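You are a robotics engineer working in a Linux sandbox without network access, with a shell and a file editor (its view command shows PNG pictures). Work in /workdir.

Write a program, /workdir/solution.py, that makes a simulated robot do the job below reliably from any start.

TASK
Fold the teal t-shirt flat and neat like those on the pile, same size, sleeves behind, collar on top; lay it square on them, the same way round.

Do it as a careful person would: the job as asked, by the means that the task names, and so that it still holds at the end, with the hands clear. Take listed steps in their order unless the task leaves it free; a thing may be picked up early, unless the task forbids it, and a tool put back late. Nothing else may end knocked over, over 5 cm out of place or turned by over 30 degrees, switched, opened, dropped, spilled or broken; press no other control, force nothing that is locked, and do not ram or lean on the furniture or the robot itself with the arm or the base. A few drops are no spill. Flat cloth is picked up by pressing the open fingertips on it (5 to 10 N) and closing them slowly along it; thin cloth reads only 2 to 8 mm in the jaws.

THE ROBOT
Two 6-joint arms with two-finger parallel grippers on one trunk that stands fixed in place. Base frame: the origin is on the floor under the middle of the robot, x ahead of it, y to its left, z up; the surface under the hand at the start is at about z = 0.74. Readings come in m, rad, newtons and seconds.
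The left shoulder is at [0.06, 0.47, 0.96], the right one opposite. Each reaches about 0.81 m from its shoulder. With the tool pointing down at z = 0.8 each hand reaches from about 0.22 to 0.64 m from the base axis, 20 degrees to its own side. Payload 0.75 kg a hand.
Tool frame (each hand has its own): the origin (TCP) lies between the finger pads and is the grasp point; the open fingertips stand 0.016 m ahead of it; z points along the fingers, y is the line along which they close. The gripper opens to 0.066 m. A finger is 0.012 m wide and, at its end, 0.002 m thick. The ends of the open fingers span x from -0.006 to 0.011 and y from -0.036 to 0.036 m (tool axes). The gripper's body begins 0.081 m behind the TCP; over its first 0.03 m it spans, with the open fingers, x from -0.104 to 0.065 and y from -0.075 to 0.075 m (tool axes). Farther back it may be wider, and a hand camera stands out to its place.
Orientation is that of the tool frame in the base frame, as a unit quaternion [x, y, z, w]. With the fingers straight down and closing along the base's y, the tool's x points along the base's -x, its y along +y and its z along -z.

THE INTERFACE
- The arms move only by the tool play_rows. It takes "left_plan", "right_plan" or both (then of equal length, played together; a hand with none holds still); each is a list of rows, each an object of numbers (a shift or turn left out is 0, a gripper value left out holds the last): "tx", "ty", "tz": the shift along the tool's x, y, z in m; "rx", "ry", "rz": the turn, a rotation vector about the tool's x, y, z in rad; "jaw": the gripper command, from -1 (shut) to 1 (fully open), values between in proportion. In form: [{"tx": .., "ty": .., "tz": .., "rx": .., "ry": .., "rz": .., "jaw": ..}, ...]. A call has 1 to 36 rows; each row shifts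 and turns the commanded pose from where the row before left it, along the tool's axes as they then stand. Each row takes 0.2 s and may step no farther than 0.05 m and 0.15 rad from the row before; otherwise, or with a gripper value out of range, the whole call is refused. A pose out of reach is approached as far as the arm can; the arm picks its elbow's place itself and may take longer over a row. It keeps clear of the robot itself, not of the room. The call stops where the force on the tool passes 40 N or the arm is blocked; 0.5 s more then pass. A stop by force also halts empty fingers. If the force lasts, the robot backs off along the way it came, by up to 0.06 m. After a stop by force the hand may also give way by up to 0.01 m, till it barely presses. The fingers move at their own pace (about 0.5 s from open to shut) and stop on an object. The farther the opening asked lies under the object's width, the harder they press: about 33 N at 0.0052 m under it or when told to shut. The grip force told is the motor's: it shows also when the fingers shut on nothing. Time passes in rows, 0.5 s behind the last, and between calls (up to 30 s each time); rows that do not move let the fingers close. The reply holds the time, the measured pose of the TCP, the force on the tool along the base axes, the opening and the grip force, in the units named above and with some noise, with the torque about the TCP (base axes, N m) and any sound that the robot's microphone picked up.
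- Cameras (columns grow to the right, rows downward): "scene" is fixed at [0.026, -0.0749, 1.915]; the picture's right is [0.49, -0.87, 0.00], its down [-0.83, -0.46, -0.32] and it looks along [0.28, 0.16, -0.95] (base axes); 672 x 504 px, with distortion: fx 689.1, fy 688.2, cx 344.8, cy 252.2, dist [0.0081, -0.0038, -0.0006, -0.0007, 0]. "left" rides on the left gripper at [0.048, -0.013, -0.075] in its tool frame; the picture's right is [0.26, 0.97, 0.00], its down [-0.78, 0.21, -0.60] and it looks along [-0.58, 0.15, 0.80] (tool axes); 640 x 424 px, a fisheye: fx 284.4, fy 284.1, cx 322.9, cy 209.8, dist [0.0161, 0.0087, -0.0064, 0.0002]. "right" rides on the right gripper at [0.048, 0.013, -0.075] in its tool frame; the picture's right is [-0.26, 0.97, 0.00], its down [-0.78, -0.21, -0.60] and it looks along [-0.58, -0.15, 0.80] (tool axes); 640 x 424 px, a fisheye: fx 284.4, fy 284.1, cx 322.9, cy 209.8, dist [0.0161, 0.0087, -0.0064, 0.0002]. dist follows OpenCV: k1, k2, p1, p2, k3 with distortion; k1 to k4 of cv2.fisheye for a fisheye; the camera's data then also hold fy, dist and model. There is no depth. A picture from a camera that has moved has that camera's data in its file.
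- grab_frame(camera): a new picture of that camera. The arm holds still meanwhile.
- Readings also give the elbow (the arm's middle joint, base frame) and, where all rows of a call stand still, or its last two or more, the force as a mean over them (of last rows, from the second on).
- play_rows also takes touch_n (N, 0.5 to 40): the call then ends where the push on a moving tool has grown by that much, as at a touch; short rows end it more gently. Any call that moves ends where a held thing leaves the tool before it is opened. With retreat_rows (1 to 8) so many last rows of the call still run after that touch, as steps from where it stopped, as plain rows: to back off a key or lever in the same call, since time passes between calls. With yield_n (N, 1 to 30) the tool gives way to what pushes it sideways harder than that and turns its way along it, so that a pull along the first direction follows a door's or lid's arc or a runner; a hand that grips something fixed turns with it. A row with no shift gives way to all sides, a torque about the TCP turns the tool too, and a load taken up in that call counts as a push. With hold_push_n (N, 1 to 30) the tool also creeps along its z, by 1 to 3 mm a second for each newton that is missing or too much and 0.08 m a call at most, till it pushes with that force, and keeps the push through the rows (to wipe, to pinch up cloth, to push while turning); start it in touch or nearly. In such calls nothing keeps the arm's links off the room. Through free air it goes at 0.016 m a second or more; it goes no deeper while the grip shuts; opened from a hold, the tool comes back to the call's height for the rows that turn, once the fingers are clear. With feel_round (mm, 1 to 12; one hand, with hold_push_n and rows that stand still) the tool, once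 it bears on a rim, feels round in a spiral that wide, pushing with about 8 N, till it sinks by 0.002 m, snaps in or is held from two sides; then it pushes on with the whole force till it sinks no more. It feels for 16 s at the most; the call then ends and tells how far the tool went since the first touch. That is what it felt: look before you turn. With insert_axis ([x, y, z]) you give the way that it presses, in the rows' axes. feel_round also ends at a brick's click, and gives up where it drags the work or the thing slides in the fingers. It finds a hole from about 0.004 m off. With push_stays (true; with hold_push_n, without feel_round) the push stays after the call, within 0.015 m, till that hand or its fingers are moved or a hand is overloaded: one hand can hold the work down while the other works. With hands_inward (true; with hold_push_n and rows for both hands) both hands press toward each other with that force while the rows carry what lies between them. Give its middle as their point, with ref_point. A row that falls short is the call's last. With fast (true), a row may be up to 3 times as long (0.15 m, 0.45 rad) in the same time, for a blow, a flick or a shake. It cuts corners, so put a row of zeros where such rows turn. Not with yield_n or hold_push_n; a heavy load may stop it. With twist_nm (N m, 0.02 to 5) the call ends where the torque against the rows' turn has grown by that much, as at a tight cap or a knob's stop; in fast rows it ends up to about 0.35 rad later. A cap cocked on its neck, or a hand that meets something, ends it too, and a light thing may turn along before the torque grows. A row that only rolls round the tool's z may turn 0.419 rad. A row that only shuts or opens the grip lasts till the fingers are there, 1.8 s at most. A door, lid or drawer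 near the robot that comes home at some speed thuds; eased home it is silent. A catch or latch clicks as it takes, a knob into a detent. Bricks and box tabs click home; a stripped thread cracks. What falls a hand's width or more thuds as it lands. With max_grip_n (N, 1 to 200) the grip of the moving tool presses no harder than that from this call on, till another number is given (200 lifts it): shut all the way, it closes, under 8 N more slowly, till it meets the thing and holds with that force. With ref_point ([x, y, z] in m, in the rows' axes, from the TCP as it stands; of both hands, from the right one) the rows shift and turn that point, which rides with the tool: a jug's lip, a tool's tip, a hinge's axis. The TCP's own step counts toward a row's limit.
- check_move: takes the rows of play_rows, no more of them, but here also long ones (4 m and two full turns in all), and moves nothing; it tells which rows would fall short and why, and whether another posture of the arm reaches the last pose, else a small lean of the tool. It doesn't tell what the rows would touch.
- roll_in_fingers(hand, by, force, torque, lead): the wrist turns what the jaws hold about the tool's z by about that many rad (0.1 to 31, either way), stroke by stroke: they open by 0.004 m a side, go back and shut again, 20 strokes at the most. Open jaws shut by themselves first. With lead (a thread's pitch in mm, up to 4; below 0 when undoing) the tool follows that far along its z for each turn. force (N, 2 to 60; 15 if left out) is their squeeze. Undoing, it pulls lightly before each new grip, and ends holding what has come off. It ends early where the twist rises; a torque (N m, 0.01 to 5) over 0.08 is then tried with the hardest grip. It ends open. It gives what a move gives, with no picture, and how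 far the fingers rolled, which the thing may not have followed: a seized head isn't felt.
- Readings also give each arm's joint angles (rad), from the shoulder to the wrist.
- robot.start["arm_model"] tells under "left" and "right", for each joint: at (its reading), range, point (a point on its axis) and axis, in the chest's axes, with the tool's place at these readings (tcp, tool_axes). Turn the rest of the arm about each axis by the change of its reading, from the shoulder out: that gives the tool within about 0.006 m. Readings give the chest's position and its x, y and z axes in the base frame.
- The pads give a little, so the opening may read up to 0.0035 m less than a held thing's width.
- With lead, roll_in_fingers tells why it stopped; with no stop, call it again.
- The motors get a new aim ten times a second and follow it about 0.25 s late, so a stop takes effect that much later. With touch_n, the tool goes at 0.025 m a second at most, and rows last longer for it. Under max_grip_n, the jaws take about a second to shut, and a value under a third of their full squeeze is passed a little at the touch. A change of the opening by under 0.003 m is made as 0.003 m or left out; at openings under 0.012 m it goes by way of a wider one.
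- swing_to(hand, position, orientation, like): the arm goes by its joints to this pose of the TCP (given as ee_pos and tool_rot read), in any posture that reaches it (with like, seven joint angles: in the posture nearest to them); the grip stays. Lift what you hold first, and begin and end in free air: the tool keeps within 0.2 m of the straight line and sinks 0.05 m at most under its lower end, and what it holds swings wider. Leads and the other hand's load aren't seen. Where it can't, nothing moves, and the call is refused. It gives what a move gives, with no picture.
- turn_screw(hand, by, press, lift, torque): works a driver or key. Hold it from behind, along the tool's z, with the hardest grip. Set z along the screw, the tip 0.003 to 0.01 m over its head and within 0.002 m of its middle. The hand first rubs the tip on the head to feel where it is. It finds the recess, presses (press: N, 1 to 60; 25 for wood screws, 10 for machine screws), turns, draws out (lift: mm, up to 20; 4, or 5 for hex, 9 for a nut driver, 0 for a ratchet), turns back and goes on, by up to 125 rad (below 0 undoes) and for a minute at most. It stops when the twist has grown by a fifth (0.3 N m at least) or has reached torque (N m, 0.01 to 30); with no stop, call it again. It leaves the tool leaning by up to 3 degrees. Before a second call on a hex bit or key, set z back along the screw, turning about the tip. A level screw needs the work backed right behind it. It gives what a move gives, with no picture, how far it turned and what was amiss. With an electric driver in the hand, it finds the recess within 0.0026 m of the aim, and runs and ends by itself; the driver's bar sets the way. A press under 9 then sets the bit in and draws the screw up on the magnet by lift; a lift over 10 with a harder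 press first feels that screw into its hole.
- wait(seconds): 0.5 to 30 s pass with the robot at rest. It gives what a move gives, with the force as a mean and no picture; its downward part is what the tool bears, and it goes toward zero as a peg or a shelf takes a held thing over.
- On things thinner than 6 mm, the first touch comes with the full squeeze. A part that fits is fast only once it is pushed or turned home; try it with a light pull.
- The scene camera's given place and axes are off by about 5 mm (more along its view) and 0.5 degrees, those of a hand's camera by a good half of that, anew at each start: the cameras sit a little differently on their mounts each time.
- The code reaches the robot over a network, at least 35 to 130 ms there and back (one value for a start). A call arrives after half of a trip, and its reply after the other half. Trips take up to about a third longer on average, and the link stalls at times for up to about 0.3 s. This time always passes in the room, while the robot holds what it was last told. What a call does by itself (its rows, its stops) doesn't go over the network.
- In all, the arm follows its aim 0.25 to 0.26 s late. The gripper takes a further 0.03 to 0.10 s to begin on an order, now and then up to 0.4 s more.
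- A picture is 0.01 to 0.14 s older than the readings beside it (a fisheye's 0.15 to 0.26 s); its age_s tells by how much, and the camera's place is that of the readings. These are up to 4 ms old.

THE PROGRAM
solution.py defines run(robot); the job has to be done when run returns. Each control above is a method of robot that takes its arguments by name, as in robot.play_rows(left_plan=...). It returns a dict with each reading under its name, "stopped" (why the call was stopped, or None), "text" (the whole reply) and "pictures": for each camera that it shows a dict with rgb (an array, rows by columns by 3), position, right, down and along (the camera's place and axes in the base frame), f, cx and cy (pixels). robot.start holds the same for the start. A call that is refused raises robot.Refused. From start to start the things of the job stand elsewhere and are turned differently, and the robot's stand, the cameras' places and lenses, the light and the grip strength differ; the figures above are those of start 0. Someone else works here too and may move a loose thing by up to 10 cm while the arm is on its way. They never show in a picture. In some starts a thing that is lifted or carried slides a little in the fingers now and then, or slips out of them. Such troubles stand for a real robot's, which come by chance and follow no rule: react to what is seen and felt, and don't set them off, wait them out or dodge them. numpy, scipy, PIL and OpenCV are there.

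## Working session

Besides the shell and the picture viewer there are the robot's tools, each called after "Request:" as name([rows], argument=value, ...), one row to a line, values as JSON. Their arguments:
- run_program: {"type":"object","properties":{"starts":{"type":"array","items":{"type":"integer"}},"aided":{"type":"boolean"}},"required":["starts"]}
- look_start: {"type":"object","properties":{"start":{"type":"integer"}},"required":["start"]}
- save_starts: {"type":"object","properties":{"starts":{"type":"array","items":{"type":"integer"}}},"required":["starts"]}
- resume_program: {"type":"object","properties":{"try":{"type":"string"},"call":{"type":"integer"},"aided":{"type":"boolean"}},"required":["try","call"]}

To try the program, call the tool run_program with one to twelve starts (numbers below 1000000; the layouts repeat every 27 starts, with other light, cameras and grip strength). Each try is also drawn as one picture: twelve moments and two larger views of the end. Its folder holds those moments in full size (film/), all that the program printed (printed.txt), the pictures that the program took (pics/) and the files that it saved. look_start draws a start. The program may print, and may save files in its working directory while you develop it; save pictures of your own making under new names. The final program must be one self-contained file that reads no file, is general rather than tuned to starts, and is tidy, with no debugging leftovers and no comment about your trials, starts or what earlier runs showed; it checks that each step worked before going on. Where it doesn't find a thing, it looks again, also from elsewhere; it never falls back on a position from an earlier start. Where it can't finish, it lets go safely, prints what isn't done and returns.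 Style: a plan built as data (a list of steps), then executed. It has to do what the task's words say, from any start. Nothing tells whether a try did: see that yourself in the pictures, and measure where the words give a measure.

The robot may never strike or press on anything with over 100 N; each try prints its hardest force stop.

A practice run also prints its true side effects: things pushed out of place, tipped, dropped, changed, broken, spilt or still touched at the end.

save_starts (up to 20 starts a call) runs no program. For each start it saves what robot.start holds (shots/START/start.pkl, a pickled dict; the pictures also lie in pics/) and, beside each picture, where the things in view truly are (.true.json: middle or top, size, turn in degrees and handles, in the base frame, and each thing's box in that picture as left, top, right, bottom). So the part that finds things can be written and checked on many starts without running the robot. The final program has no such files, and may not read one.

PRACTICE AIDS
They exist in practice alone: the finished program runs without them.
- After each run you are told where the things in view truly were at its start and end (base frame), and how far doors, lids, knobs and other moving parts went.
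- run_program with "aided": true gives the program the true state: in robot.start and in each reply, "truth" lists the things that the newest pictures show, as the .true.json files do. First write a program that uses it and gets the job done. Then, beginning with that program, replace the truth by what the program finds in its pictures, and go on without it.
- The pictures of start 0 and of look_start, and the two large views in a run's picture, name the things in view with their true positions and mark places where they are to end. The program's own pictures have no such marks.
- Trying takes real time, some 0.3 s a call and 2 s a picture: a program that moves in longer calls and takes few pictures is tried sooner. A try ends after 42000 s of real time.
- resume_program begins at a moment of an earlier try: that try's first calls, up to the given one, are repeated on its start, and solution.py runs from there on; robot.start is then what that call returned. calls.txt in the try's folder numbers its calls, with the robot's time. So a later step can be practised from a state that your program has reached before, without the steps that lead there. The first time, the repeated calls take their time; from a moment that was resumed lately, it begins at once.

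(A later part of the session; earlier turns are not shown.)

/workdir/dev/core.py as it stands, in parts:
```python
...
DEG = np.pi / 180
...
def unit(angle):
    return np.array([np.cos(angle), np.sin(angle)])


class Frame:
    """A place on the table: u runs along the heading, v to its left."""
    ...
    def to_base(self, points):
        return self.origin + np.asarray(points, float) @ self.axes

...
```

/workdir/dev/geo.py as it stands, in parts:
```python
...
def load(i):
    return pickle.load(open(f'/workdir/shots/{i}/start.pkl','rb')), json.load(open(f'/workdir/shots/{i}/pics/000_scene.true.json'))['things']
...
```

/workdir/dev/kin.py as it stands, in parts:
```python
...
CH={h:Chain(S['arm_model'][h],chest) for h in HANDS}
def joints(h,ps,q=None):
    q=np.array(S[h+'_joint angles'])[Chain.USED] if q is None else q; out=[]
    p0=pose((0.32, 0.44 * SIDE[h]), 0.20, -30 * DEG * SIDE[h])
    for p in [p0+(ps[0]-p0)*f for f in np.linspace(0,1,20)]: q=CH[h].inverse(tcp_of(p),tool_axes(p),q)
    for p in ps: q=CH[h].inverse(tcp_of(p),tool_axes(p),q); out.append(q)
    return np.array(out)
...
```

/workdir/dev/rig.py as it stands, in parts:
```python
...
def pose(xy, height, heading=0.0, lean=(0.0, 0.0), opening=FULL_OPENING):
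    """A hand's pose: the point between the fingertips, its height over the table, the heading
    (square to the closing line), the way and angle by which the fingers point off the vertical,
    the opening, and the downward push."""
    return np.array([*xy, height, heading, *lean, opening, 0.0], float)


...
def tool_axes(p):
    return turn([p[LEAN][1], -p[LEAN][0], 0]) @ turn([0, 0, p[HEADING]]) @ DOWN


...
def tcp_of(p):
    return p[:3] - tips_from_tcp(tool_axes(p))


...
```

View /workdir/pics/m.png

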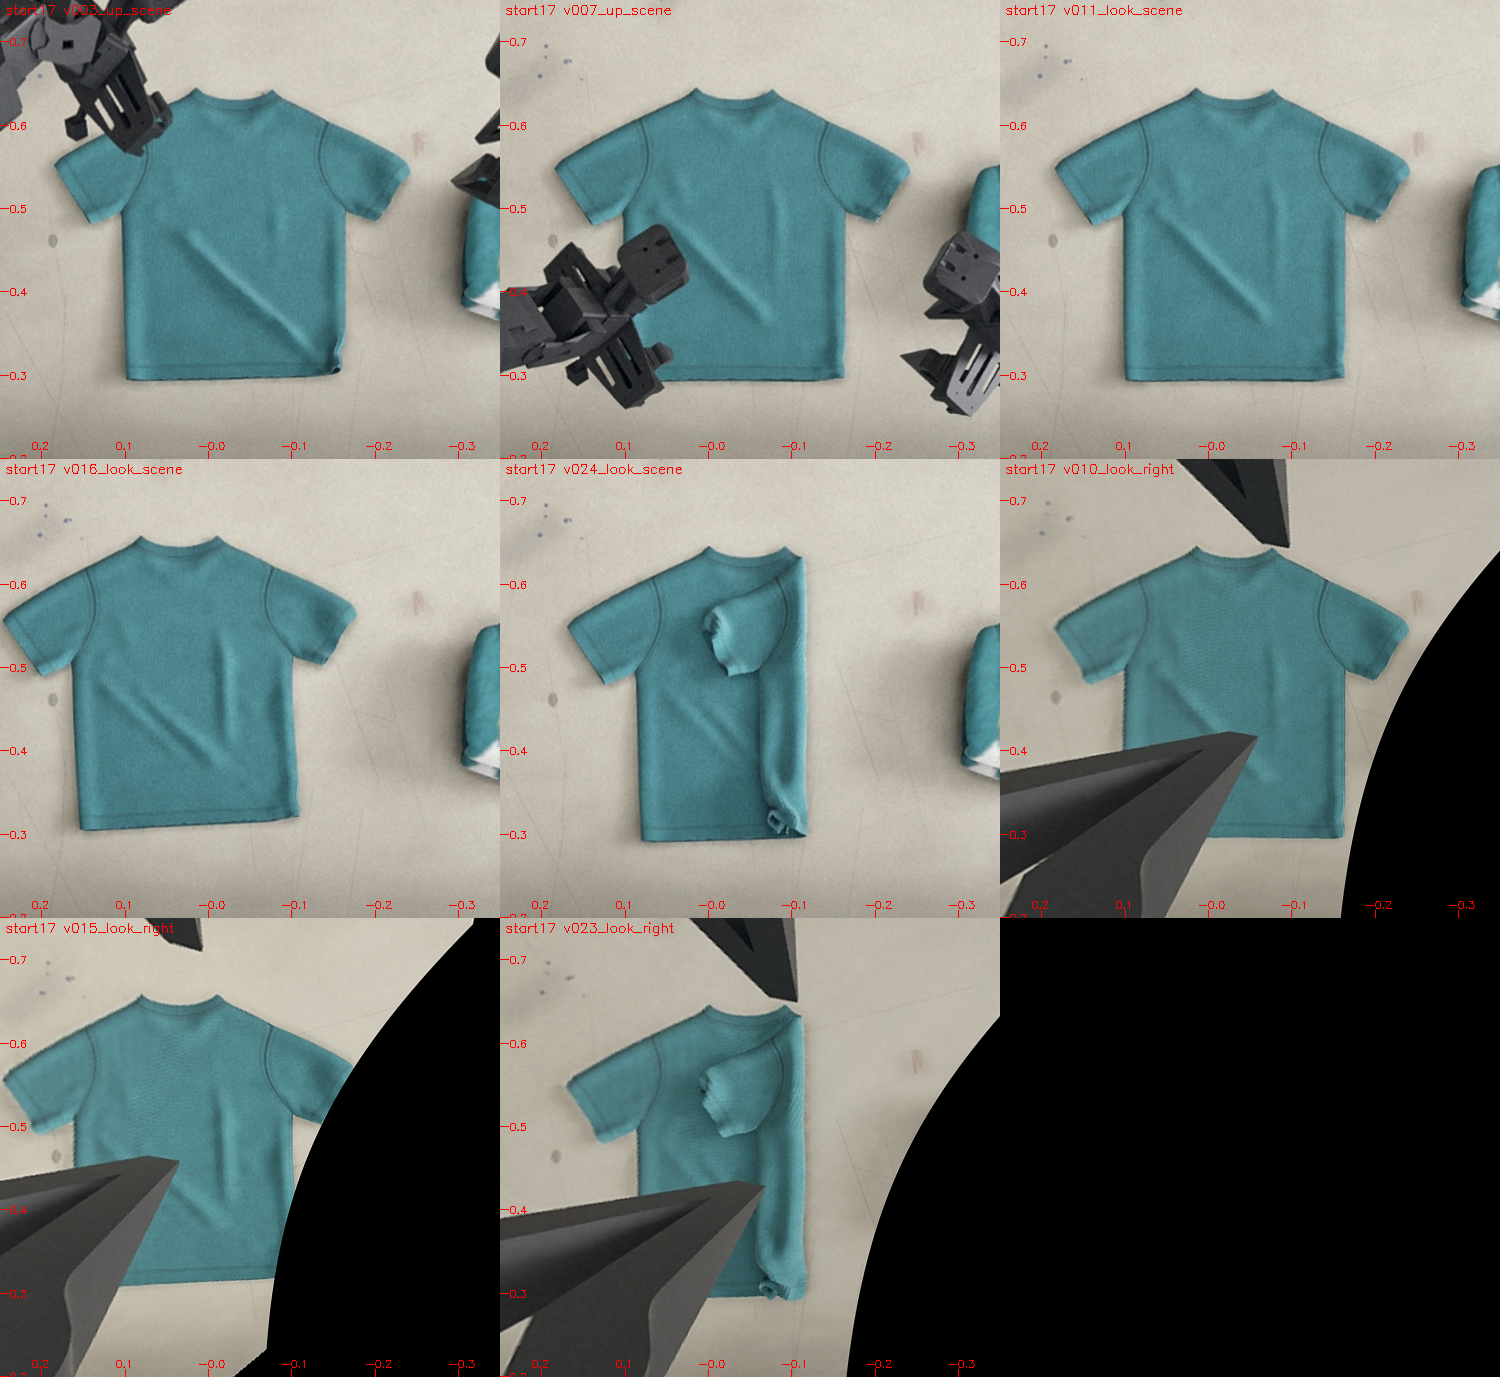

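```bash
cd /workdir/dev && cat /tmp/t.py; cat kin.py | head -60; cat pl.py | head -40
```

```text
exec(open('/workdir/dev/kin.py').read())
exec(open('/workdir/dev/job.py').read())
H={0:(0.454,-0.296,13),1:(0.444,-0.388,-32),2:(0.537,-0.288,-21),3:(0.387,-0.222,-2),5:(0.369,-0.343,22),6:(0.392,-0.375,31),7:(0.403,-0.478,33),8:(0.386,-0.332,-16),9:(0.568,-0.242,29),10:(0.412,-0.413,-11),12:(0.509,-0.287,-31),13:(0.508,-0.481,5),14:(0.507,-0.236,23),15:(0.449,-0.253,-8),16:(0.426,-0.334,26),17:(0.451,-0.363,-11),18:(0.328,-0.321,7),19:(0.351,-0.272,4),21:(0.457,-0.418,-27),22:(0.404,-0.407,40),23:(0.351,-0.44,17),24:(0.421,-0.265,9),26:(0.34,-0.521,-10)}
J=Job.__new__(Job); J.rig=R; J.pile_hand='right'
def sh(f): return f'({f.origin[0]:.3f},{f.origin[1]:.3f},{np.degrees(f.heading):.0f})'
def do(h,g):
    path,end=J.push_path(h,g); ps=[R.leaned(h,changed(path[0],height=0.1),path[0][HEADING])]+path
    ln=[np.degrees(p[LEAN]@unit(p[HEADING])) for p in ps]; sp=min(R.spare_reach(h,p) for p in ps)
    q=np.degrees(joints(h,ps)); w=min(np.hypot(*(tcp_of(p)-0.2*tool_axes(p)[:,2]-CH[h].shoulder)[:2]) for p in ps)
    print(f'   {h[0]} hd={np.degrees(path[1][HEADING]):.0f} at{path[0][:2]} lean {min(ln):.0f}..{max(ln):.0f} spare {sp*1000:.0f} wmin {w:.2f} q2 {q[:,1].min():.0f} q5 {q[:,4].min():.0f}..{q[:,4].max():.0f} q6 {q[:,5].min():.0f}..{q[:,5].max():.0f} ->',sh(end)); J.pile=end
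for k,(x,y,a) in H.items():
    home=Frame(x,y,a*DEG); J.pile=Frame(0.38,0.015,-3*DEG); print(k,sh(home))
    do('left',Frame(0.355,-0.21,np.clip(home.heading,-10*DEG,25*DEG)))
    if -J.pile.to_own(home.origin)[1]>0.06: do('right',home)
    print('      res',round(np.linalg.norm(J.pile.origin-home.origin)*1000),round(np.degrees(J.pile.heading-home.heading)))
import pickle,numpy as np
exec(open('/workdir/dev/core.py').read()+open('/workdir/dev/rig.py').read())
np.set_printoptions(precision=3,suppress=True,linewidth=200)
S=pickle.load(open('/workdir/shots/0/start.pkl','rb')); chest=np.array(S['chest position'])
CH={h:Chain(S['arm_model'][h],chest) for h in HANDS}
def joints(h,ps,q=None):
    q=np.array(S[h+'_joint angles'])[Chain.USED] if q is None else q; out=[]
    p0=pose((0.32, 0.44 * SIDE[h]), 0.20, -30 * DEG * SIDE[h])
    for p in [p0+(ps[0]-p0)*f for f in np.linspace(0,1,20)]: q=CH[h].inverse(tcp_of(p),tool_axes(p),q)
    for p in ps: q=CH[h].inverse(tcp_of(p),tool_axes(p),q); out.append(q)
    return np.array(out)
def body(p,pts):
    return tcp_of(p)+np.array(pts)@tool_axes(p).T
R=Rig.__new__(Rig); R.chain=CH
import sys,pickle,glob,re
exec(open('core.py').read()); exec(open('rig.py').read())
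np.set_printoptions(precision=3,suppress=True,linewidth=200)
def lv(f):
    v=View.__new__(View); v.__dict__=pickle.load(open(f,'rb')); return v
def pile_truth(d):
    l=[x for x in open(d+'/log.txt') if x.startswith('PILE')][0]; T=eval(l[5:]); t=max(T,key=lambda t:t['centre'][2])
    return Frame(*t['centre'][:2],np.radians(t['yaw']+90))
def rect(v,F,z,half=0.125,res=0.001):
    U,V=np.meshgrid(np.arange(half,-half,-res),np.arange(half,-half,-res),indexing='ij')
    P=F.to_base(np.stack([U,V],-1)); m=v.pixels(np.concatenate([P,U[...,None]*0+z],-1)).astype(np.float32)
    return cv2.remap(v.rgb[:,:,::-1].copy(),m[...,0],m[...,1],cv2.INTER_CUBIC)
if __name__=='__main__':
    rows=[]
    for pair in ((2,3),(7,9),(18,22),(23,26)):
        r=[]
        for s in pair:
            d=f'../runs/015_start{s}'; F=pile_truth(d)
            for f in sorted(glob.glob(d+'/v*_pile_right.pkl')):
                im=rect(lv(f),F,0.772); cv2.rectangle(im,(125-82,125-89),(125+82,125+89),(0,0,255),1); cv2.putText(im,str(s),(3,14),0,0.5,(0,0,255)); r.append(im)
        rows.append(np.hstack(r))
    cv2.imwrite('../pics/m.png',np.vstack(rows))
```

```bash
cd /workdir/dev && python3 /tmp/t.py 2>&1 | head -100; grep -E '^(push|up|shove)' ../runs/054_start8/log.txt | head -20; grep -E '^(pushed|folded|PPROBE pile)' ../runs/05[345]_start8/log.txt | cut -c1-120
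```

```text
0 (0.454,-0.296,13)
   l hd=-93 at[0.402 0.13 ] lean 24..24 spare 21 wmin 0.43 q2 25 q5 34..46 q6 -87..-20 -> (0.355,-0.210,13)
   r hd=103 at[ 0.283 -0.107] lean -24..-24 spare 102 wmin 0.44 q2 35 q5 60..84 q6 -41..-30 -> (0.444,-0.305,13)
      res 14 0
1 (0.444,-0.388,-32)
   l hd=-93 at[0.386 0.131] lean 24..34 spare 13 wmin 0.41 q2 22 q5 32..55 q6 -88..-55 -> (0.355,-0.210,-10)
   r hd=80 at[ 0.348 -0.09 ] lean -24..-24 spare 39 wmin 0.44 q2 38 q5 66..98 q6 -23..-17 -> (0.349,-0.381,-32)
      res 95 0
2 (0.537,-0.288,-21)
   l hd=-93 at[0.386 0.131] lean 24..34 spare 13 wmin 0.41 q2 22 q5 32..55 q6 -88..-55 -> (0.355,-0.210,-10)
      res 198 11
3 (0.387,-0.222,-2)
   l hd=-93 at[0.392 0.131] lean 24..28 spare 15 wmin 0.42 q2 23 q5 33..50 q6 -87..-44 -> (0.355,-0.210,-2)
      res 34 0
5 (0.369,-0.343,22)
   l hd=-93 at[0.409 0.13 ] lean 24..24 spare 28 wmin 0.43 q2 26 q5 32..47 q6 -86..-6 -> (0.355,-0.210,22)
   r hd=112 at[ 0.333 -0.093] lean -24..-24 spare 77 wmin 0.40 q2 34 q5 52..85 q6 -45..-41 -> (0.369,-0.343,22)
      res 0 0
6 (0.392,-0.375,31)
   l hd=-93 at[0.409 0.13 ] lean 24..24 spare 27 wmin 0.43 q2 26 q5 32..47 q6 -86..-1 -> (0.360,-0.210,25)
   r hd=115 at[ 0.334 -0.094] lean -24..-24 spare 81 wmin 0.37 q2 30 q5 45..83 q6 -50..-43 -> (0.392,-0.375,31)
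      res 0 0
7 (0.403,-0.478,33)
   l hd=-93 at[0.409 0.13 ] lean 24..24 spare 27 wmin 0.43 q2 26 q5 32..47 q6 -86..-1 -> (0.360,-0.210,25)
   r hd=115 at[ 0.338 -0.092] lean -24..-24 spare 78 wmin 0.31 q2 25 q5 34..84 q6 -53..-44 -> (0.403,-0.478,33)
      res 0 0
8 (0.386,-0.332,-16)
   l hd=-93 at[0.386 0.131] lean 24..34 spare 13 wmin 0.41 q2 22 q5 32..55 q6 -88..-55 -> (0.355,-0.210,-10)
   r hd=80 at[ 0.334 -0.088] lean -24..-24 spare 44 wmin 0.46 q2 41 q5 68..97 q6 -23..-19 -> (0.385,-0.332,-16)
      res 1 0
9 (0.568,-0.242,29)
   l hd=-93 at[0.409 0.13 ] lean 24..24 spare 27 wmin 0.43 q2 26 q5 32..47 q6 -86..-1 -> (0.360,-0.210,25)
   r hd=115 at[ 0.272 -0.123] lean -24..-24 spare 134 wmin 0.43 q2 30 q5 53..77 q6 -53..-36 -> (0.479,-0.293,29)
      res 103 0
10 (0.412,-0.413,-11)
   l hd=-93 at[0.386 0.131] lean 24..34 spare 13 wmin 0.41 q2 22 q5 32..55 q6 -88..-55 -> (0.355,-0.210,-10)
   r hd=80 at[ 0.336 -0.088] lean -24..-24 spare 43 wmin 0.42 q2 36 q5 60..97 q6 -32..-19 -> (0.412,-0.413,-11)
      res 0 0
12 (0.509,-0.287,-31)
   l hd=-93 at[0.386 0.131] lean 24..34 spare 13 wmin 0.41 q2 22 q5 32..55 q6 -88..-55 -> (0.355,-0.210,-10)
      res 172 21
13 (0.508,-0.481,5)
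   l hd=-93 at[0.397 0.131] lean 24..24 spare 13 wmin 0.42 q2 24 q5 34..51 q6 -87..-31 -> (0.355,-0.210,5)
   r hd=95 at[ 0.308 -0.097] lean -24..-24 spare 75 wmin 0.42 q2 37 q5 53..89 q6 -53..-27 -> (0.508,-0.481,5)
      res 0 0
14 (0.507,-0.236,23)
   l hd=-93 at[0.41 0.13] lean 24..24 spare 28 wmin 0.43 q2 26 q5 32..47 q6 -86..-4 -> (0.355,-0.210,23)
   r hd=113 at[ 0.266 -0.121] lean -24..-24 spare 132 wmin 0.43 q2 30 q5 57..78 q6 -45..-34 -> (0.440,-0.274,23)
      res 77 0
15 (0.449,-0.253,-8)
   l hd=-93 at[0.387 0.131] lean 24..33 spare 14 wmin 0.42 q2 23 q5 32..55 q6 -88..-51 -> (0.355,-0.210,-8)
      res 103 0
16 (0.426,-0.334,26)
   l hd=-93 at[0.409 0.13 ] lean 24..24 spare 27 wmin 0.43 q2 26 q5 32..47 q6 -86..-1 -> (0.360,-0.210,25)
   r hd=115 at[ 0.308 -0.106] lean -24..-24 spare 104 wmin 0.41 q2 35 q5 51..80 q6 -49..-40 -> (0.426,-0.334,26)
      res 0 0
17 (0.451,-0.363,-11)
   l hd=-93 at[0.386 0.131] lean 24..34 spare 13 wmin 0.41 q2 22 q5 32..55 q6 -88..-55 -> (0.355,-0.210,-10)
   r hd=80 at[ 0.33  -0.087] lean -24..-24 spare 45 wmin 0.44 q2 39 q5 64..97 q6 -29..-19 -> (0.408,-0.364,-11)
      res 43 0
18 (0.328,-0.321,7)
   l hd=-93 at[0.398 0.131] lean 24..24 spare 15 wmin 0.42 q2 24 q5 34..50 q6 -87..-28 -> (0.355,-0.210,7)
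   r hd=97 at[ 0.371 -0.091] lean -24..-24 spare 39 wmin 0.43 q2 37 q5 60..94 q6 -38..-34 -> (0.328,-0.321,7)
      res 0 0
19 (0.351,-0.272,4)
   l hd=-93 at[0.396 0.131] lean 24..25 spare 16 wmin 0.42 q2 24 q5 33..49 q6 -87..-34 -> (0.355,-0.210,4)
   r hd=94 at[ 0.358 -0.093] lean -24..-24 spare 46 wmin 0.47 q2 43 q5 68..94 q6 -35..-32 -> (0.351,-0.272,4)
      res 0 0
21 (0.457,-0.418,-27)
   l hd=-93 at[0.386 0.131] lean 24..34 spare 13 wmin 0.41 q2 22 q5 32..55 q6 -88..-55 -> (0.355,-0.210,-10)
   r hd=80 at[ 0.344 -0.09 ] lean -24..-24 spare 40 wmin 0.42 q2 37 q5 63..98 q6 -22..-20 -> (0.366,-0.412,-27)
      res 92 0
22 (0.404,-0.407,40)
   l hd=-93 at[0.409 0.13 ] lean 24..24 spare 27 wmin 0.43 q2 26 q5 32..47 q6 -86..-1 -> (0.360,-0.210,25)
   r hd=115 at[ 0.338 -0.092] lean -24..-24 spare 78 wmin 0.33 q2 27 q5 37..84 q6 -54..-44 -> (0.404,-0.407,40)
      res 0 0
23 (0.351,-0.440,17)
   l hd=-93 at[0.405 0.13 ] lean 24..24 spare 24 wmin 0.43 q2 25 q5 33..47 q6 -87..-14 -> (0.355,-0.210,17)
   r hd=107 at[ 0.346 -0.091] lean -24..-24 spare 63 wmin 0.34 q2 27 q5 43..88 q6 -43..-40 -> (0.351,-0.440,17)
      res 0 0
24 (0.421,-0.265,9)
   l hd=-93 at[0.399 0.131] lean 24..24 spare 17 wmin 0.43 q2 24 q5 34..48 q6 -87..-26 -> (0.355,-0.210,9)
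   r hd=99 at[ 0.29  -0.102] lean -24..-24 spare 91 wmin 0.45 q2 37 q5 64..86 q6 -35..-28 -> (0.408,-0.275,9)
      res 17 0
26 (0.340,-0.521,-10)
   l hd=-93 at[0.386 0.131] lean 24..34 spare 13 wmin 0.41 q2 22 q5 32..55 q6 -88..-55 -> (0.355,-0.210,-10)
   r hd=80 at[ 0.365 -0.093] lean -24..-24 spare 31 wmin 0.32 q2 26 q5 45..100 q6 -34..-22 -> (0.340,-0.521,-10)
      res 0 0
up       t=403/304 l xy=[0.288 0.098] h=172.5 a=[ 82.  -2. -16.] d=[ 1.6 -2.1  0.5] F=[-0.6, 0.2, -3.4] w=25.7 g=0
up       t=403/304 r xy=[ 0.27 -0.03] h=172.9 a=[-98.   3.  15.] d=[ 0.6 -1.1  0.9] F=[0.4, 0.0, -3.5] w=25.7 g=0
push     t=425/322 l xy=[0.38  0.145] h=7.5 a=[-95.  -2. -24.] d=[-0.9  0.6 -1.5] F=[-1.0, 0.8, 2.6] w=63.7 g=0
push     t=426/330 l xy=[0.381 0.116] h=8.3 a=[-95.  -2. -24.] d=[ 2.   0.5 -0.7] F=[-5.1, 4.0, 2.8] w=63.7 g=0
push     t=431/376 l xy=[ 0.37  -0.099] h=4.2 a=[-100.   -4.  -23.] d=[-0.1  0.9 -4.8] F=[-0.9, 0.7, -3.5] w=63.7 g=0
up       t=433/382 l xy=[ 0.374 -0.081] h=115.9 a=[-100.   -4.  -23.] d=[ 1.2  1.7 -3.1] F=[0.8, -0.5, -2.8] w=63.7 g=0
pushed to (0.355,-0.210,-10.0)
push     t=448/393 r xy=[ 0.36  -0.071] h=10.4 a=[ 74.  -7. -23.] d=[ 0.2 -0.1  1.4] F=[-5.4, -7.6, 2.8] w=65.7 g=0
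push     t=449/399 r xy=[ 0.352 -0.099] h=9.0 a=[ 74.  -7. -23.] d=[ 0.   0.1 -0. ] F=[7.1, 9.5, -3.3] w=65.7 g=0
push     t=454/435 r xy=[ 0.382 -0.258] h=18.1 a=[ 58. -13. -21.] d=[-2.   2.7  9.1] F=[-11.0, -8.2, 20.1] w=65.7 g=0
up       t=455/444 r xy=[ 0.394 -0.247] h=117.9 a=[ 58. -13. -20.] d=[ 0.4 -0.4 -1.1] F=[0.5, 0.9, -3.0] w=65.7 g=0
pushed to (0.353,-0.372,-32.0)
shove    t=476/525 r xy=[ 0.441 -0.381] h=47.2 a=[-21.  -1.   0.] d=[-2.8  6.9 -0.7] F=[-7.4, 0.9, 11.2] w=65.7 g=0
shove    t=477/546 r xy=[ 0.445 -0.386] h=48.1 a=[-21.  -0.  -0.] d=[1.3 2.5 0.2] F=[1.7, 1.4, 6.5] w=65.7 g=0
up       t=479/559 r xy=[ 0.444 -0.387] h=155.2 a=[-22.  -0.  -0.] d=[-0.2  0.5 -2.7] F=[-0.4, 0.4, -3.4] w=65.7 g=0
../runs/054_start8/log.txt:folded (0.378,0.021,-6.1)
../runs/054_start8/log.txt:pushed to (0.355,-0.210,-10.0)
../runs/054_start8/log.txt:folded (0.362,-0.199,-16.5)
../runs/054_start8/log.txt:PPROBE pile (0.357,-0.190,-15.0) low(1,-5,1) (63,57,10) (69,-32,13) (31,-64,11) (46,1,6) (83,
../runs/054_start8/log.txt:pushed to (0.353,-0.372,-32.0)
../runs/054_start8/log.txt:folded (0.344,-0.341,-41.4)
../runs/054_start8/log.txt:PPROBE pile (0.340,-0.327,-39.0) low(-16,50,10) (67,53,9) (71,-34,13) (33,-68,11) (48,-1,6) (
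../runs/054_start8/log.txt:folded (0.437,-0.390,-27.1)
../runs/054_start8/log.txt:PPROBE pile (0.433,-0.376,-24.0) low(-16,45,10) (68,53,10) (72,-35,13) (33,-68,11) (50,-2,6) 
../runs/055_start8/log.txt:folded (0.379,0.020,-7.5)
../runs/055_start8/log.txt:pushed to (0.355,-0.210,-10.0)
../runs/055_start8/log.txt:folded (0.355,-0.200,-19.9)
../runs/055_start8/log.txt:PPROBE pile (0.350,-0.189,-16.0) low(1,-7,0) (64,58,10) (69,-35,15) (31,-66,11) (46,0,5) (83,
../runs/055_start8/log.txt:pushed to (0.346,-0.367,-32.0)
../runs/055_start8/log.txt:folded (0.311,-0.340,-38.8)
../runs/055_start8/log.txt:PPROBE pile (0.307,-0.329,-38.0) low(-3,1,2) (64,59,10) (69,-35,15) (32,-67,11) (46,0,5) (83,
../runs/055_start8/log.txt:folded (0.433,-0.395,-35.2)
../runs/055_start8/log.txt:PPROBE pile (0.424,-0.380,-34.0) low(-3,0,2) (70,67,10) (70,-34,13) (33,-65,11) (59,8,6) (91,
```

```bash
cd /workdir/runs && ls 055_start8 | tr '\n' ' '; python3 ../dev/vm.py 3 $(ls 055_start8/v*_pile_right.pkl | sed 's/$/:r/') 055_start8/v*_end_right.pkl
```

```text
calls.txt film film.png log.txt pics printed.txt snap_check_stack.pkl snap_lay_on_pile.pkl snap_return_pile.pkl solution.py v001_over_left.pkl v002_over_right.pkl v003_lay_left.pkl v004_lay_right.pkl v005_lay_left.pkl v006_lay_right.pkl v007_lay_left.pkl v008_lay_right.pkl v009_pile_right.pkl v010_pile_right.pkl v011_pile_right.pkl v012_pile_right.pkl v013_pile_right.pkl v014_pile_right.pkl v015_pile_right.pkl v016_over_right.pkl v017_pile_right.pkl v018_pile_right.pkl v019_end_right.pkl v020_end_right.pkl v021_end_right.pkl 
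```

View /workdir/pics/m.png

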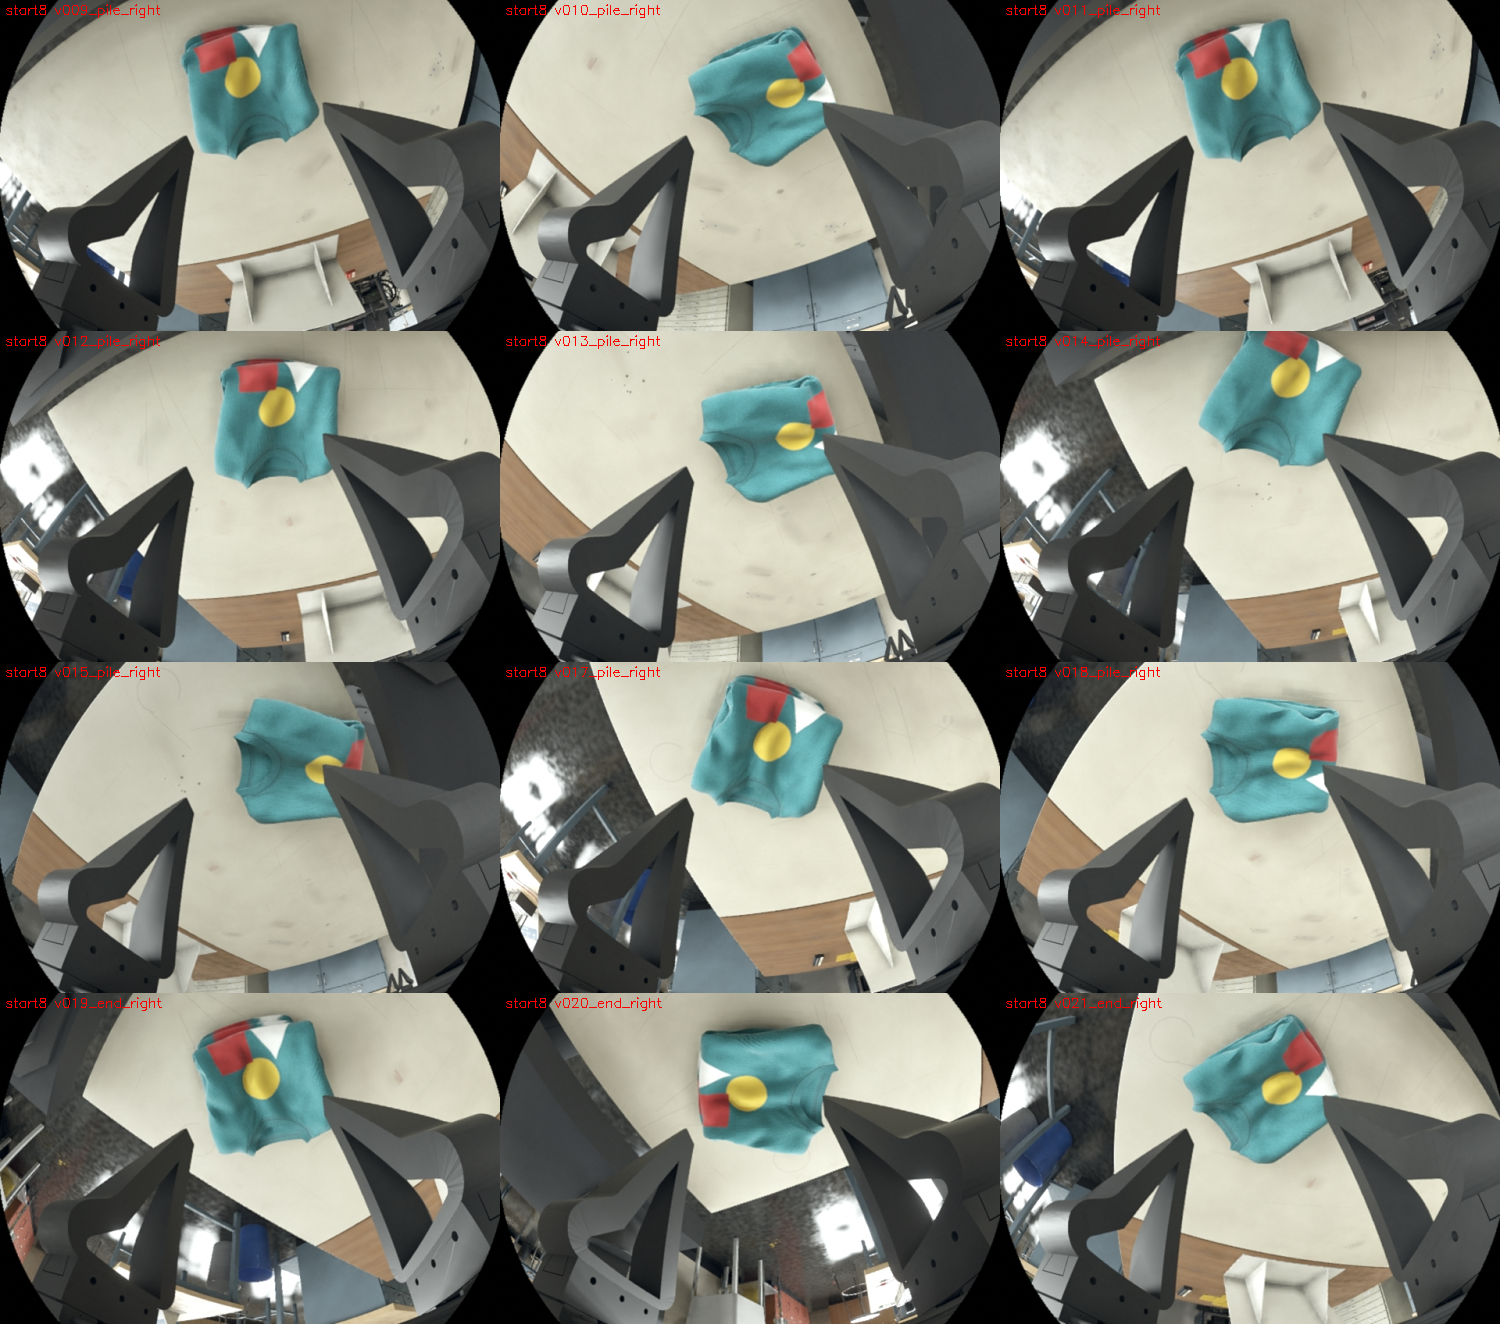

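```bash
cd /workdir/dev && cat > /tmp/t2.py <<'E'
exec(open('/workdir/dev/kin.py').read())
print(np.degrees(CH['right'].range))
for (x,y,a) in [(0.355,-0.21,-10),(0.33,-0.33,-30),(0.42,-0.325,29),(0.375,-0.29,14),(0.35,-0.40,-15),(0.35,-0.45,0),(0.38,-0.48,5)]:
  for lean in (24,15):
    F=Frame(x,y,a*DEG); p=pose(F.to_base((-0.12,0)),0,F.heading,F.axes[0]*lean*DEG)
    try: q=np.degrees(joints('right',[p]))[0]
    except Exception as e: q=None
    w=(tcp_of(p)-0.2*tool_axes(p)[:,2]); print((x,y,a),lean,p[:2],'wrist',w[:2],round(np.hypot(*(w-CH['right'].shoulder)[:2]),3),q)
E
python3 /tmp/t2.py; cd ../runs; python3 ../dev/vm.py 2 crop=-0.1,0.9,-0.8,0.4 z=0.74 049_start13/v001_survey_scene.pkl 049_start2/v001_survey_scene.pkl 049_start6/v001_survey_scene.pkl  049_start2/v001_survey_scene.pkl:r
```

```text
[[-175.  175.]
 [-104.   70.]
 [   2.  178.]
 [-175.  175.]
 [-105.  126.]
 [-175.  175.]]
(0.355, -0.21, -10) 24 [ 0.237 -0.189] wrist [ 0.15  -0.174] 0.309 [ 73.036  23.904 129.666 -48.024  32.832 125.383]
(0.355, -0.21, -10) 15 [ 0.237 -0.189] wrist [ 0.182 -0.179] 0.315 [ 67.264  22.628 128.554 -31.192  29.084 104.666]
(0.33, -0.33, -30) 24 [ 0.226 -0.27 ] wrist [ 0.15  -0.226] 0.26 [ 69.747  19.476 140.295 -46.452  33.517 141.848]
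(0.33, -0.33, -30) 15 [ 0.226 -0.27 ] wrist [ 0.178 -0.242] 0.256 [ 62.701  16.986 141.125 -34.768  26.881 124.51 ]
(0.42, -0.325, 29) 24 [ 0.315 -0.383] wrist [ 0.238 -0.426] 0.183 [  13.971   13.993  155.758  154.748   14.3   -169.272]
(0.42, -0.325, 29) 15 [ 0.315 -0.383] wrist [ 0.266 -0.41 ] 0.214 [ 16.184  13.358 149.701  54.538   4.035 -66.917]
(0.375, -0.29, 14) 24 [ 0.259 -0.319] wrist [ 0.173 -0.34 ] 0.172 [  48.863   13.375  157.998 -129.668   17.549  163.446]
(0.375, -0.29, 14) 15 [ 0.259 -0.319] wrist [ 0.204 -0.333] 0.199 [ 43.611  12.126 152.784 -74.731   7.598 103.323]
(0.35, -0.4, -15) 24 [ 0.234 -0.369] wrist [ 0.149 -0.346] 0.152 [ 54.199  12.493 161.855 -98.038  22.543 166.07 ]
(0.35, -0.4, -15) 15 [ 0.234 -0.369] wrist [ 0.18  -0.354] 0.166 [ 43.881   9.727 159.276 -76.444  13.14  134.044]
(0.35, -0.45, 0) 24 [ 0.23 -0.45] wrist [ 0.142 -0.45 ] 0.084 [  13.671   13.17   174.824 -169.509   31.785  183.536]
(0.35, -0.45, 0) 15 [ 0.23 -0.45] wrist [ 0.174 -0.45 ] 0.116 [   9.937    7.029  169.136 -166.765   11.205  176.564]
(0.38, -0.48, 5) 24 [ 0.26 -0.49] wrist [ 0.173 -0.498] 0.116 [ -13.971   11.816  168.805  161.466   24.551 -180.53 ]
(0.38, -0.48, 5) 15 [ 0.26 -0.49] wrist [ 0.205 -0.495] 0.147 [  -9.92     8.491  163.109  147.796    7.172 -162.485]
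```

View /workdir/pics/m.png

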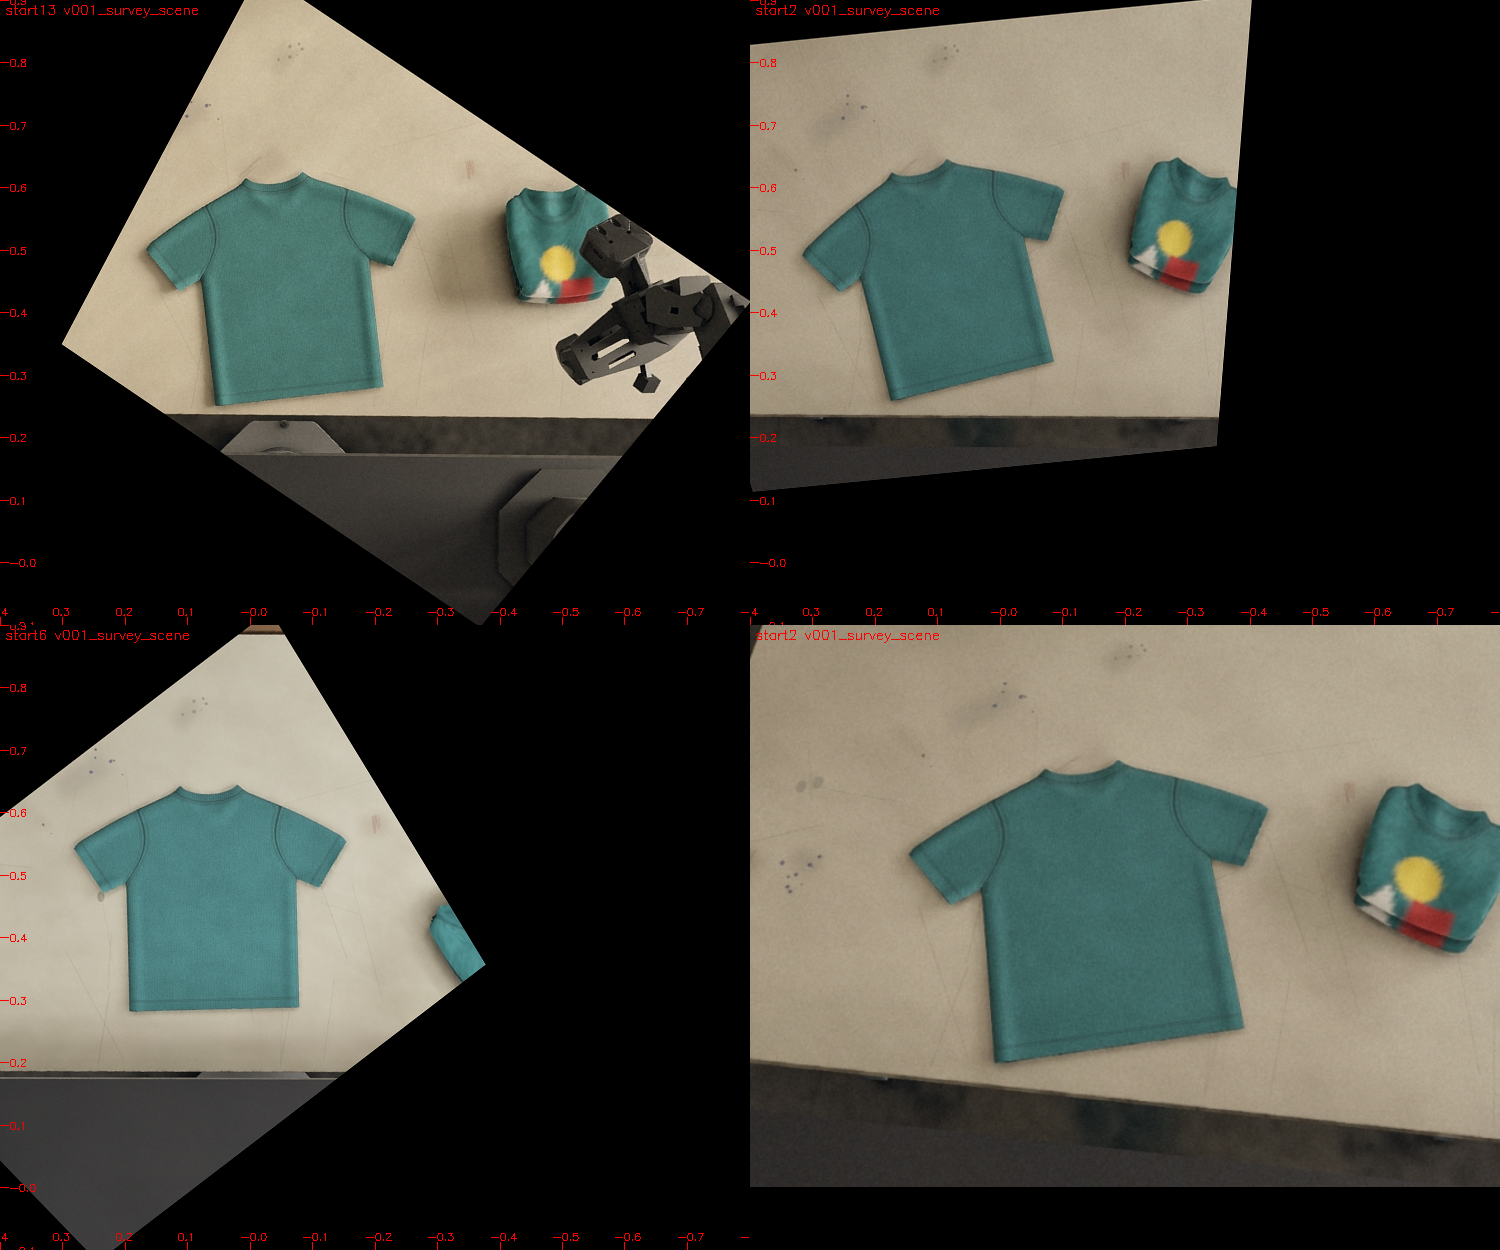

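```bash
cd /workdir/dev && cat > /tmp/t3.py <<'E'
exec(open('/workdir/dev/kin.py').read())
exec(open('/workdir/dev/job.py').read())
import json,glob,itertools,time
H={}
for k in range(27):
    for f in sorted(glob.glob(f'/workdir/shots/{k}/pics/*.true.json')):
        T=json.load(open(f)); T=T if isinstance(T,list) else T.get('things',T)
        ps=[t for t in T if t['name'].startswith('folded')]
        if ps:
            t=max(ps,key=lambda t:t['centre'][2]); H[k]=(*t['centre'][:2],t['yaw']+90)
H.update({2:(0.537,-0.288,-21),5:(0.369,-0.343,22),6:(0.392,-0.375,31),7:(0.403,-0.478,33),26:(0.34,-0.521,-10),22:(0.404,-0.407,40),23:(0.351,-0.44,17),21:(0.457,-0.418,-27)})
print(len(H),[k for k in range(27) if k not in H])
def sh(f): return f'({f.origin[0]:.3f},{f.origin[1]:.3f},{np.degrees(f.heading):.0f})'
FACES={'side':(-84*DEG,0.082),'near':(0,0.089)}
def steered(start,face,length,bends):
    way=[start]; step=length/len(bends)
    for b in bends: way.append(Frame(*way[-1].to_base(unit(FACES[face][0]+b*step/2)*step),way[-1].heading+b*step))
    return way
def ok(hand,face,f,gap=0.0):
    a,d=FACES[face]; w=unit(f.heading+a); tip=f.origin-w*(d+gap); r=np.linalg.norm(tip-w*0.1-CH[hand].shoulder[:2])
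    return 0.2<r<0.592 and tip[0]-0.033*abs(w[1])>0.24
def miss(f,g): return np.hypot(np.linalg.norm(f.origin-g.origin),0.1*(f.heading-g.heading))
B=np.linspace(-5,5,7)
def best(start,goal):
    d=np.linalg.norm(goal.origin-start.origin); c=[('none',[start],0)]
    for face in FACES:
        if not ok('right',face,start,0.02): continue
        for k1,k2,s in itertools.product(B,B,(0.8,0.92,1.04)):
            w=steered(start,face,d*s,[k1]*3+[k2]*3)
            if ok('right',face,w[-1]): c.append((face,w,(k1,k2)))
    return min(c,key=lambda x:miss(x[1][-1],goal))
for x0 in (0.38,0.40):
  print('x0',x0)
  for k,(x,y,a) in sorted(H.items()):
    home=Frame(x,y,a*DEG); s=Frame(x0,0.015,-3*DEG); t=time.time()
    fs=[steered(s,'side',L,[k1]*2+[k2]*2) for k1 in (-3,-1.5,0,1.5) for k2 in (-3,0,3,5) for L in (0.19,0.225,0.26)]
    fs=[w for w in fs if ok('left','side',w[-1])]
    f=min(fs,key=lambda w:miss(best(w[-1],home)[1][-1],home)); face,w,kk=best(f[-1],home); face2,w2,_=best(w[-1],home)
    print(k,sh(home),len(fs),'->',sh(f[-1]),face,np.round(kk,1),sh(w[-1]),'res',round(np.linalg.norm(w[-1].origin-home.origin)*1000),round(np.degrees(w[-1].heading-home.heading)),face2,round(np.linalg.norm(w2[-1].origin-home.origin)*1000),round(time.time()-t,1))
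E
python3 /tmp/t3.py; grep -h '^goal' ../runs/049_*/log.txt
```

```text
26 [9]
x0 0.38
0 (0.454,-0.296,13) 22 -> (0.410,-0.207,16) side [ 3.3 -5. ] (0.456,-0.299,11) res 4 -2 none 4 0.4
1 (0.444,-0.388,-32) 22 -> (0.438,-0.200,26) side [-5. -5.] (0.451,-0.388,-30) res 7 2 side 7 0.5
2 (0.537,-0.288,-21) 22 -> (0.354,-0.208,-3) near [-5.   1.7] (0.544,-0.288,-23) res 7 -2 none 7 0.4
3 (0.387,-0.222,-2) 22 -> (0.383,-0.175,5) side [-5.  0.] (0.388,-0.224,-2) res 2 0 none 2 0.4
4 (0.383,-0.227,-8) 22 -> (0.383,-0.175,5) side [-5.  -3.3] (0.387,-0.229,-8) res 4 0 none 4 0.4
5 (0.369,-0.343,22) 22 -> (0.354,-0.208,-3) side [0. 5.] (0.374,-0.347,17) res 6 -5 none 6 0.5
6 (0.392,-0.375,31) 22 -> (0.354,-0.208,-3) side [1.7 5. ] (0.402,-0.377,31) res 10 0 none 10 0.5
7 (0.403,-0.478,33) 22 -> (0.390,-0.175,-3) side [-1.7  5. ] (0.406,-0.483,27) res 6 -6 none 6 0.4
8 (0.386,-0.332,-16) 22 -> (0.382,-0.209,7) side [-3.3 -3.3] (0.383,-0.336,-18) res 5 -2 near 5 0.4
10 (0.412,-0.413,-11) 22 -> (0.403,-0.173,13) side [-3.3  0. ] (0.409,-0.421,-11) res 8 0 none 8 0.4
11 (0.376,-0.403,2) 22 -> (0.360,-0.241,12) side [-5.   3.3] (0.371,-0.409,4) res 8 2 none 8 0.4
12 (0.509,-0.287,-31) 22 -> (0.354,-0.208,-3) near [-5.  -1.7] (0.516,-0.282,-38) res 9 -7 none 9 0.4
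13 (0.508,-0.481,5) 22 -> (0.395,-0.207,20) side [ 0.  -1.7] (0.509,-0.492,5) res 11 0 none 11 0.4
14 (0.507,-0.236,23) 22 -> (0.431,-0.165,32) side [ 3.3 -5. ] (0.504,-0.245,27) res 9 4 near 7 0.4
15 (0.449,-0.253,-8) 22 -> (0.423,-0.169,21) side [-5. -5.] (0.446,-0.257,-5) res 5 3 near 4 0.5
16 (0.426,-0.334,26) 22 -> (0.382,-0.209,7) side [1.7 3.3] (0.431,-0.337,26) res 6 0 none 6 0.4
17 (0.451,-0.363,-11) 22 -> (0.412,-0.170,24) side [-3.3 -3.3] (0.449,-0.367,-15) res 5 -4 near 6 0.5
18 (0.328,-0.321,7) 22 -> (0.363,-0.174,-3) side [-5.  5.] (0.340,-0.329,-3) res 15 -10 none 15 0.5
19 (0.351,-0.272,4) 22 -> (0.354,-0.208,-3) side [-1.7  5. ] (0.357,-0.274,3) res 7 -1 none 7 0.5
20 (0.366,-0.314,2) 22 -> (0.354,-0.208,-3) side [1.7 0. ] (0.367,-0.318,2) res 4 0 none 4 0.4
21 (0.457,-0.418,-27) 22 -> (0.423,-0.169,21) side [-1.7 -5. ] (0.462,-0.419,-28) res 5 -1 none 5 0.4
22 (0.404,-0.407,40) 22 -> (0.354,-0.208,-3) side [1.7 5. ] (0.419,-0.406,38) res 15 -2 none 15 0.5
23 (0.351,-0.440,17) 22 -> (0.390,-0.175,-3) side [-3.3  5. ] (0.356,-0.447,10) res 9 -7 none 9 0.4
24 (0.421,-0.265,9) 22 -> (0.395,-0.207,20) side [ 0. -5.] (0.421,-0.268,10) res 3 1 near 3 0.4
25 (0.432,-0.287,20) 22 -> (0.395,-0.207,20) side [0. 0.] (0.434,-0.290,20) res 4 0 none 4 0.4
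26 (0.340,-0.521,-10) 22 -> (0.382,-0.209,7) side [-3.3  1.7] (0.343,-0.531,-9) res 11 1 none 11 0.4
x0 0.4
0 (0.454,-0.296,13) 17 -> (0.430,-0.207,16) side [-5.   3.3] (0.454,-0.300,12) res 4 -1 none 4 0.4
1 (0.444,-0.388,-32) 17 -> (0.430,-0.207,16) side [-3.3 -5. ] (0.437,-0.391,-29) res 8 3 near 6 0.3
2 (0.537,-0.288,-21) 17 -> (0.370,-0.172,-19) near [-5.  5.] (0.542,-0.291,-19) res 6 2 none 6 0.3
3 (0.387,-0.222,-2) 17 -> (0.383,-0.174,-3) side [ 3.3 -3.3] (0.388,-0.224,-3) res 2 -1 none 2 0.4
4 (0.383,-0.227,-8) 17 -> (0.383,-0.174,-3) side [-1.7 -1.7] (0.383,-0.229,-8) res 2 0 none 2 0.4
5 (0.369,-0.343,22) 17 -> (0.374,-0.208,-3) side [-1.7  5. ] (0.381,-0.348,10) res 13 -12 none 13 0.3
6 (0.392,-0.375,31) 17 -> (0.374,-0.208,-3) side [0. 5.] (0.402,-0.379,22) res 11 -9 none 11 0.3
7 (0.403,-0.478,33) 17 -> (0.383,-0.174,-3) side [-1.7  5. ] (0.399,-0.484,27) res 7 -6 none 7 0.3
8 (0.386,-0.332,-16) 17 -> (0.387,-0.208,10) side [-5.  -1.7] (0.388,-0.336,-15) res 4 1 none 4 0.4
10 (0.412,-0.413,-11) 17 -> (0.374,-0.208,-3) side [ 3.3 -5. ] (0.414,-0.419,-13) res 7 -2 none 7 0.3
11 (0.376,-0.403,2) 17 -> (0.403,-0.175,5) side [-5.  5.] (0.379,-0.409,5) res 7 3 none 7 0.3
12 (0.509,-0.287,-31) 17 -> (0.370,-0.172,-19) near [-5.   1.7] (0.518,-0.285,-37) res 9 -6 none 9 0.3
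13 (0.508,-0.481,5) 17 -> (0.403,-0.175,5) side [ 1.7 -1.7] (0.514,-0.492,5) res 12 0 none 12 0.4
14 (0.507,-0.236,23) 17 -> (0.451,-0.165,32) side [ 1.7 -5. ] (0.509,-0.238,23) res 3 0 none 3 0.3
15 (0.449,-0.253,-8) 17 -> (0.423,-0.173,13) side [-1.7 -5. ] (0.443,-0.258,-3) res 8 5 near 6 0.4
16 (0.426,-0.334,26) 17 -> (0.387,-0.208,10) side [-1.7  5. ] (0.424,-0.340,23) res 6 -3 none 6 0.3
17 (0.451,-0.363,-11) 17 -> (0.415,-0.207,20) side [-1.7 -5. ] (0.453,-0.367,-12) res 4 -1 none 4 0.4
18 (0.328,-0.321,7) 17 -> (0.383,-0.174,-3) side [-5.  5.] (0.358,-0.334,-3) res 33 -10 none 33 0.4
19 (0.351,-0.272,4) 17 -> (0.374,-0.208,-3) side [-5.  5.] (0.372,-0.270,-3) res 21 -7 none 21 0.4
20 (0.366,-0.314,2) 17 -> (0.374,-0.208,-3) side [-3.3  5. ] (0.372,-0.318,2) res 7 0 none 7 0.3
21 (0.457,-0.418,-27) 17 -> (0.443,-0.169,21) side [-3.3 -3.3] (0.455,-0.420,-28) res 3 -1 near 3 0.4
22 (0.404,-0.407,40) 17 -> (0.374,-0.208,-3) side [0. 5.] (0.412,-0.411,27) res 9 -13 none 9 0.3
23 (0.351,-0.440,17) 17 -> (0.383,-0.174,-3) side [-3.3  5. ] (0.349,-0.447,10) res 7 -7 none 7 0.3
24 (0.421,-0.265,9) 17 -> (0.402,-0.209,7) side [ 5.  -3.3] (0.421,-0.267,10) res 2 1 none 2 0.4
25 (0.432,-0.287,20) 17 -> (0.402,-0.209,7) side [5. 0.] (0.435,-0.289,19) res 3 -1 none 3 0.4
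26 (0.340,-0.521,-10) 17 -> (0.392,-0.174,8) side [-3.3  1.7] (0.342,-0.531,-10) res 10 0 none 10 0.4
goal (0.370,0.023,-2.8)
goal (0.373,0.020,-3.2)
goal (0.377,0.030,-6.3)
goal (0.376,0.006,0.4)
goal (0.374,-0.002,2.1)
goal (0.367,0.026,-5.0)
goal (0.370,0.029,-5.0)
goal (0.379,-0.007,3.5)
goal (0.372,0.002,1.5)
goal (0.374,0.011,-0.4)
goal (0.372,0.027,-5.2)
```

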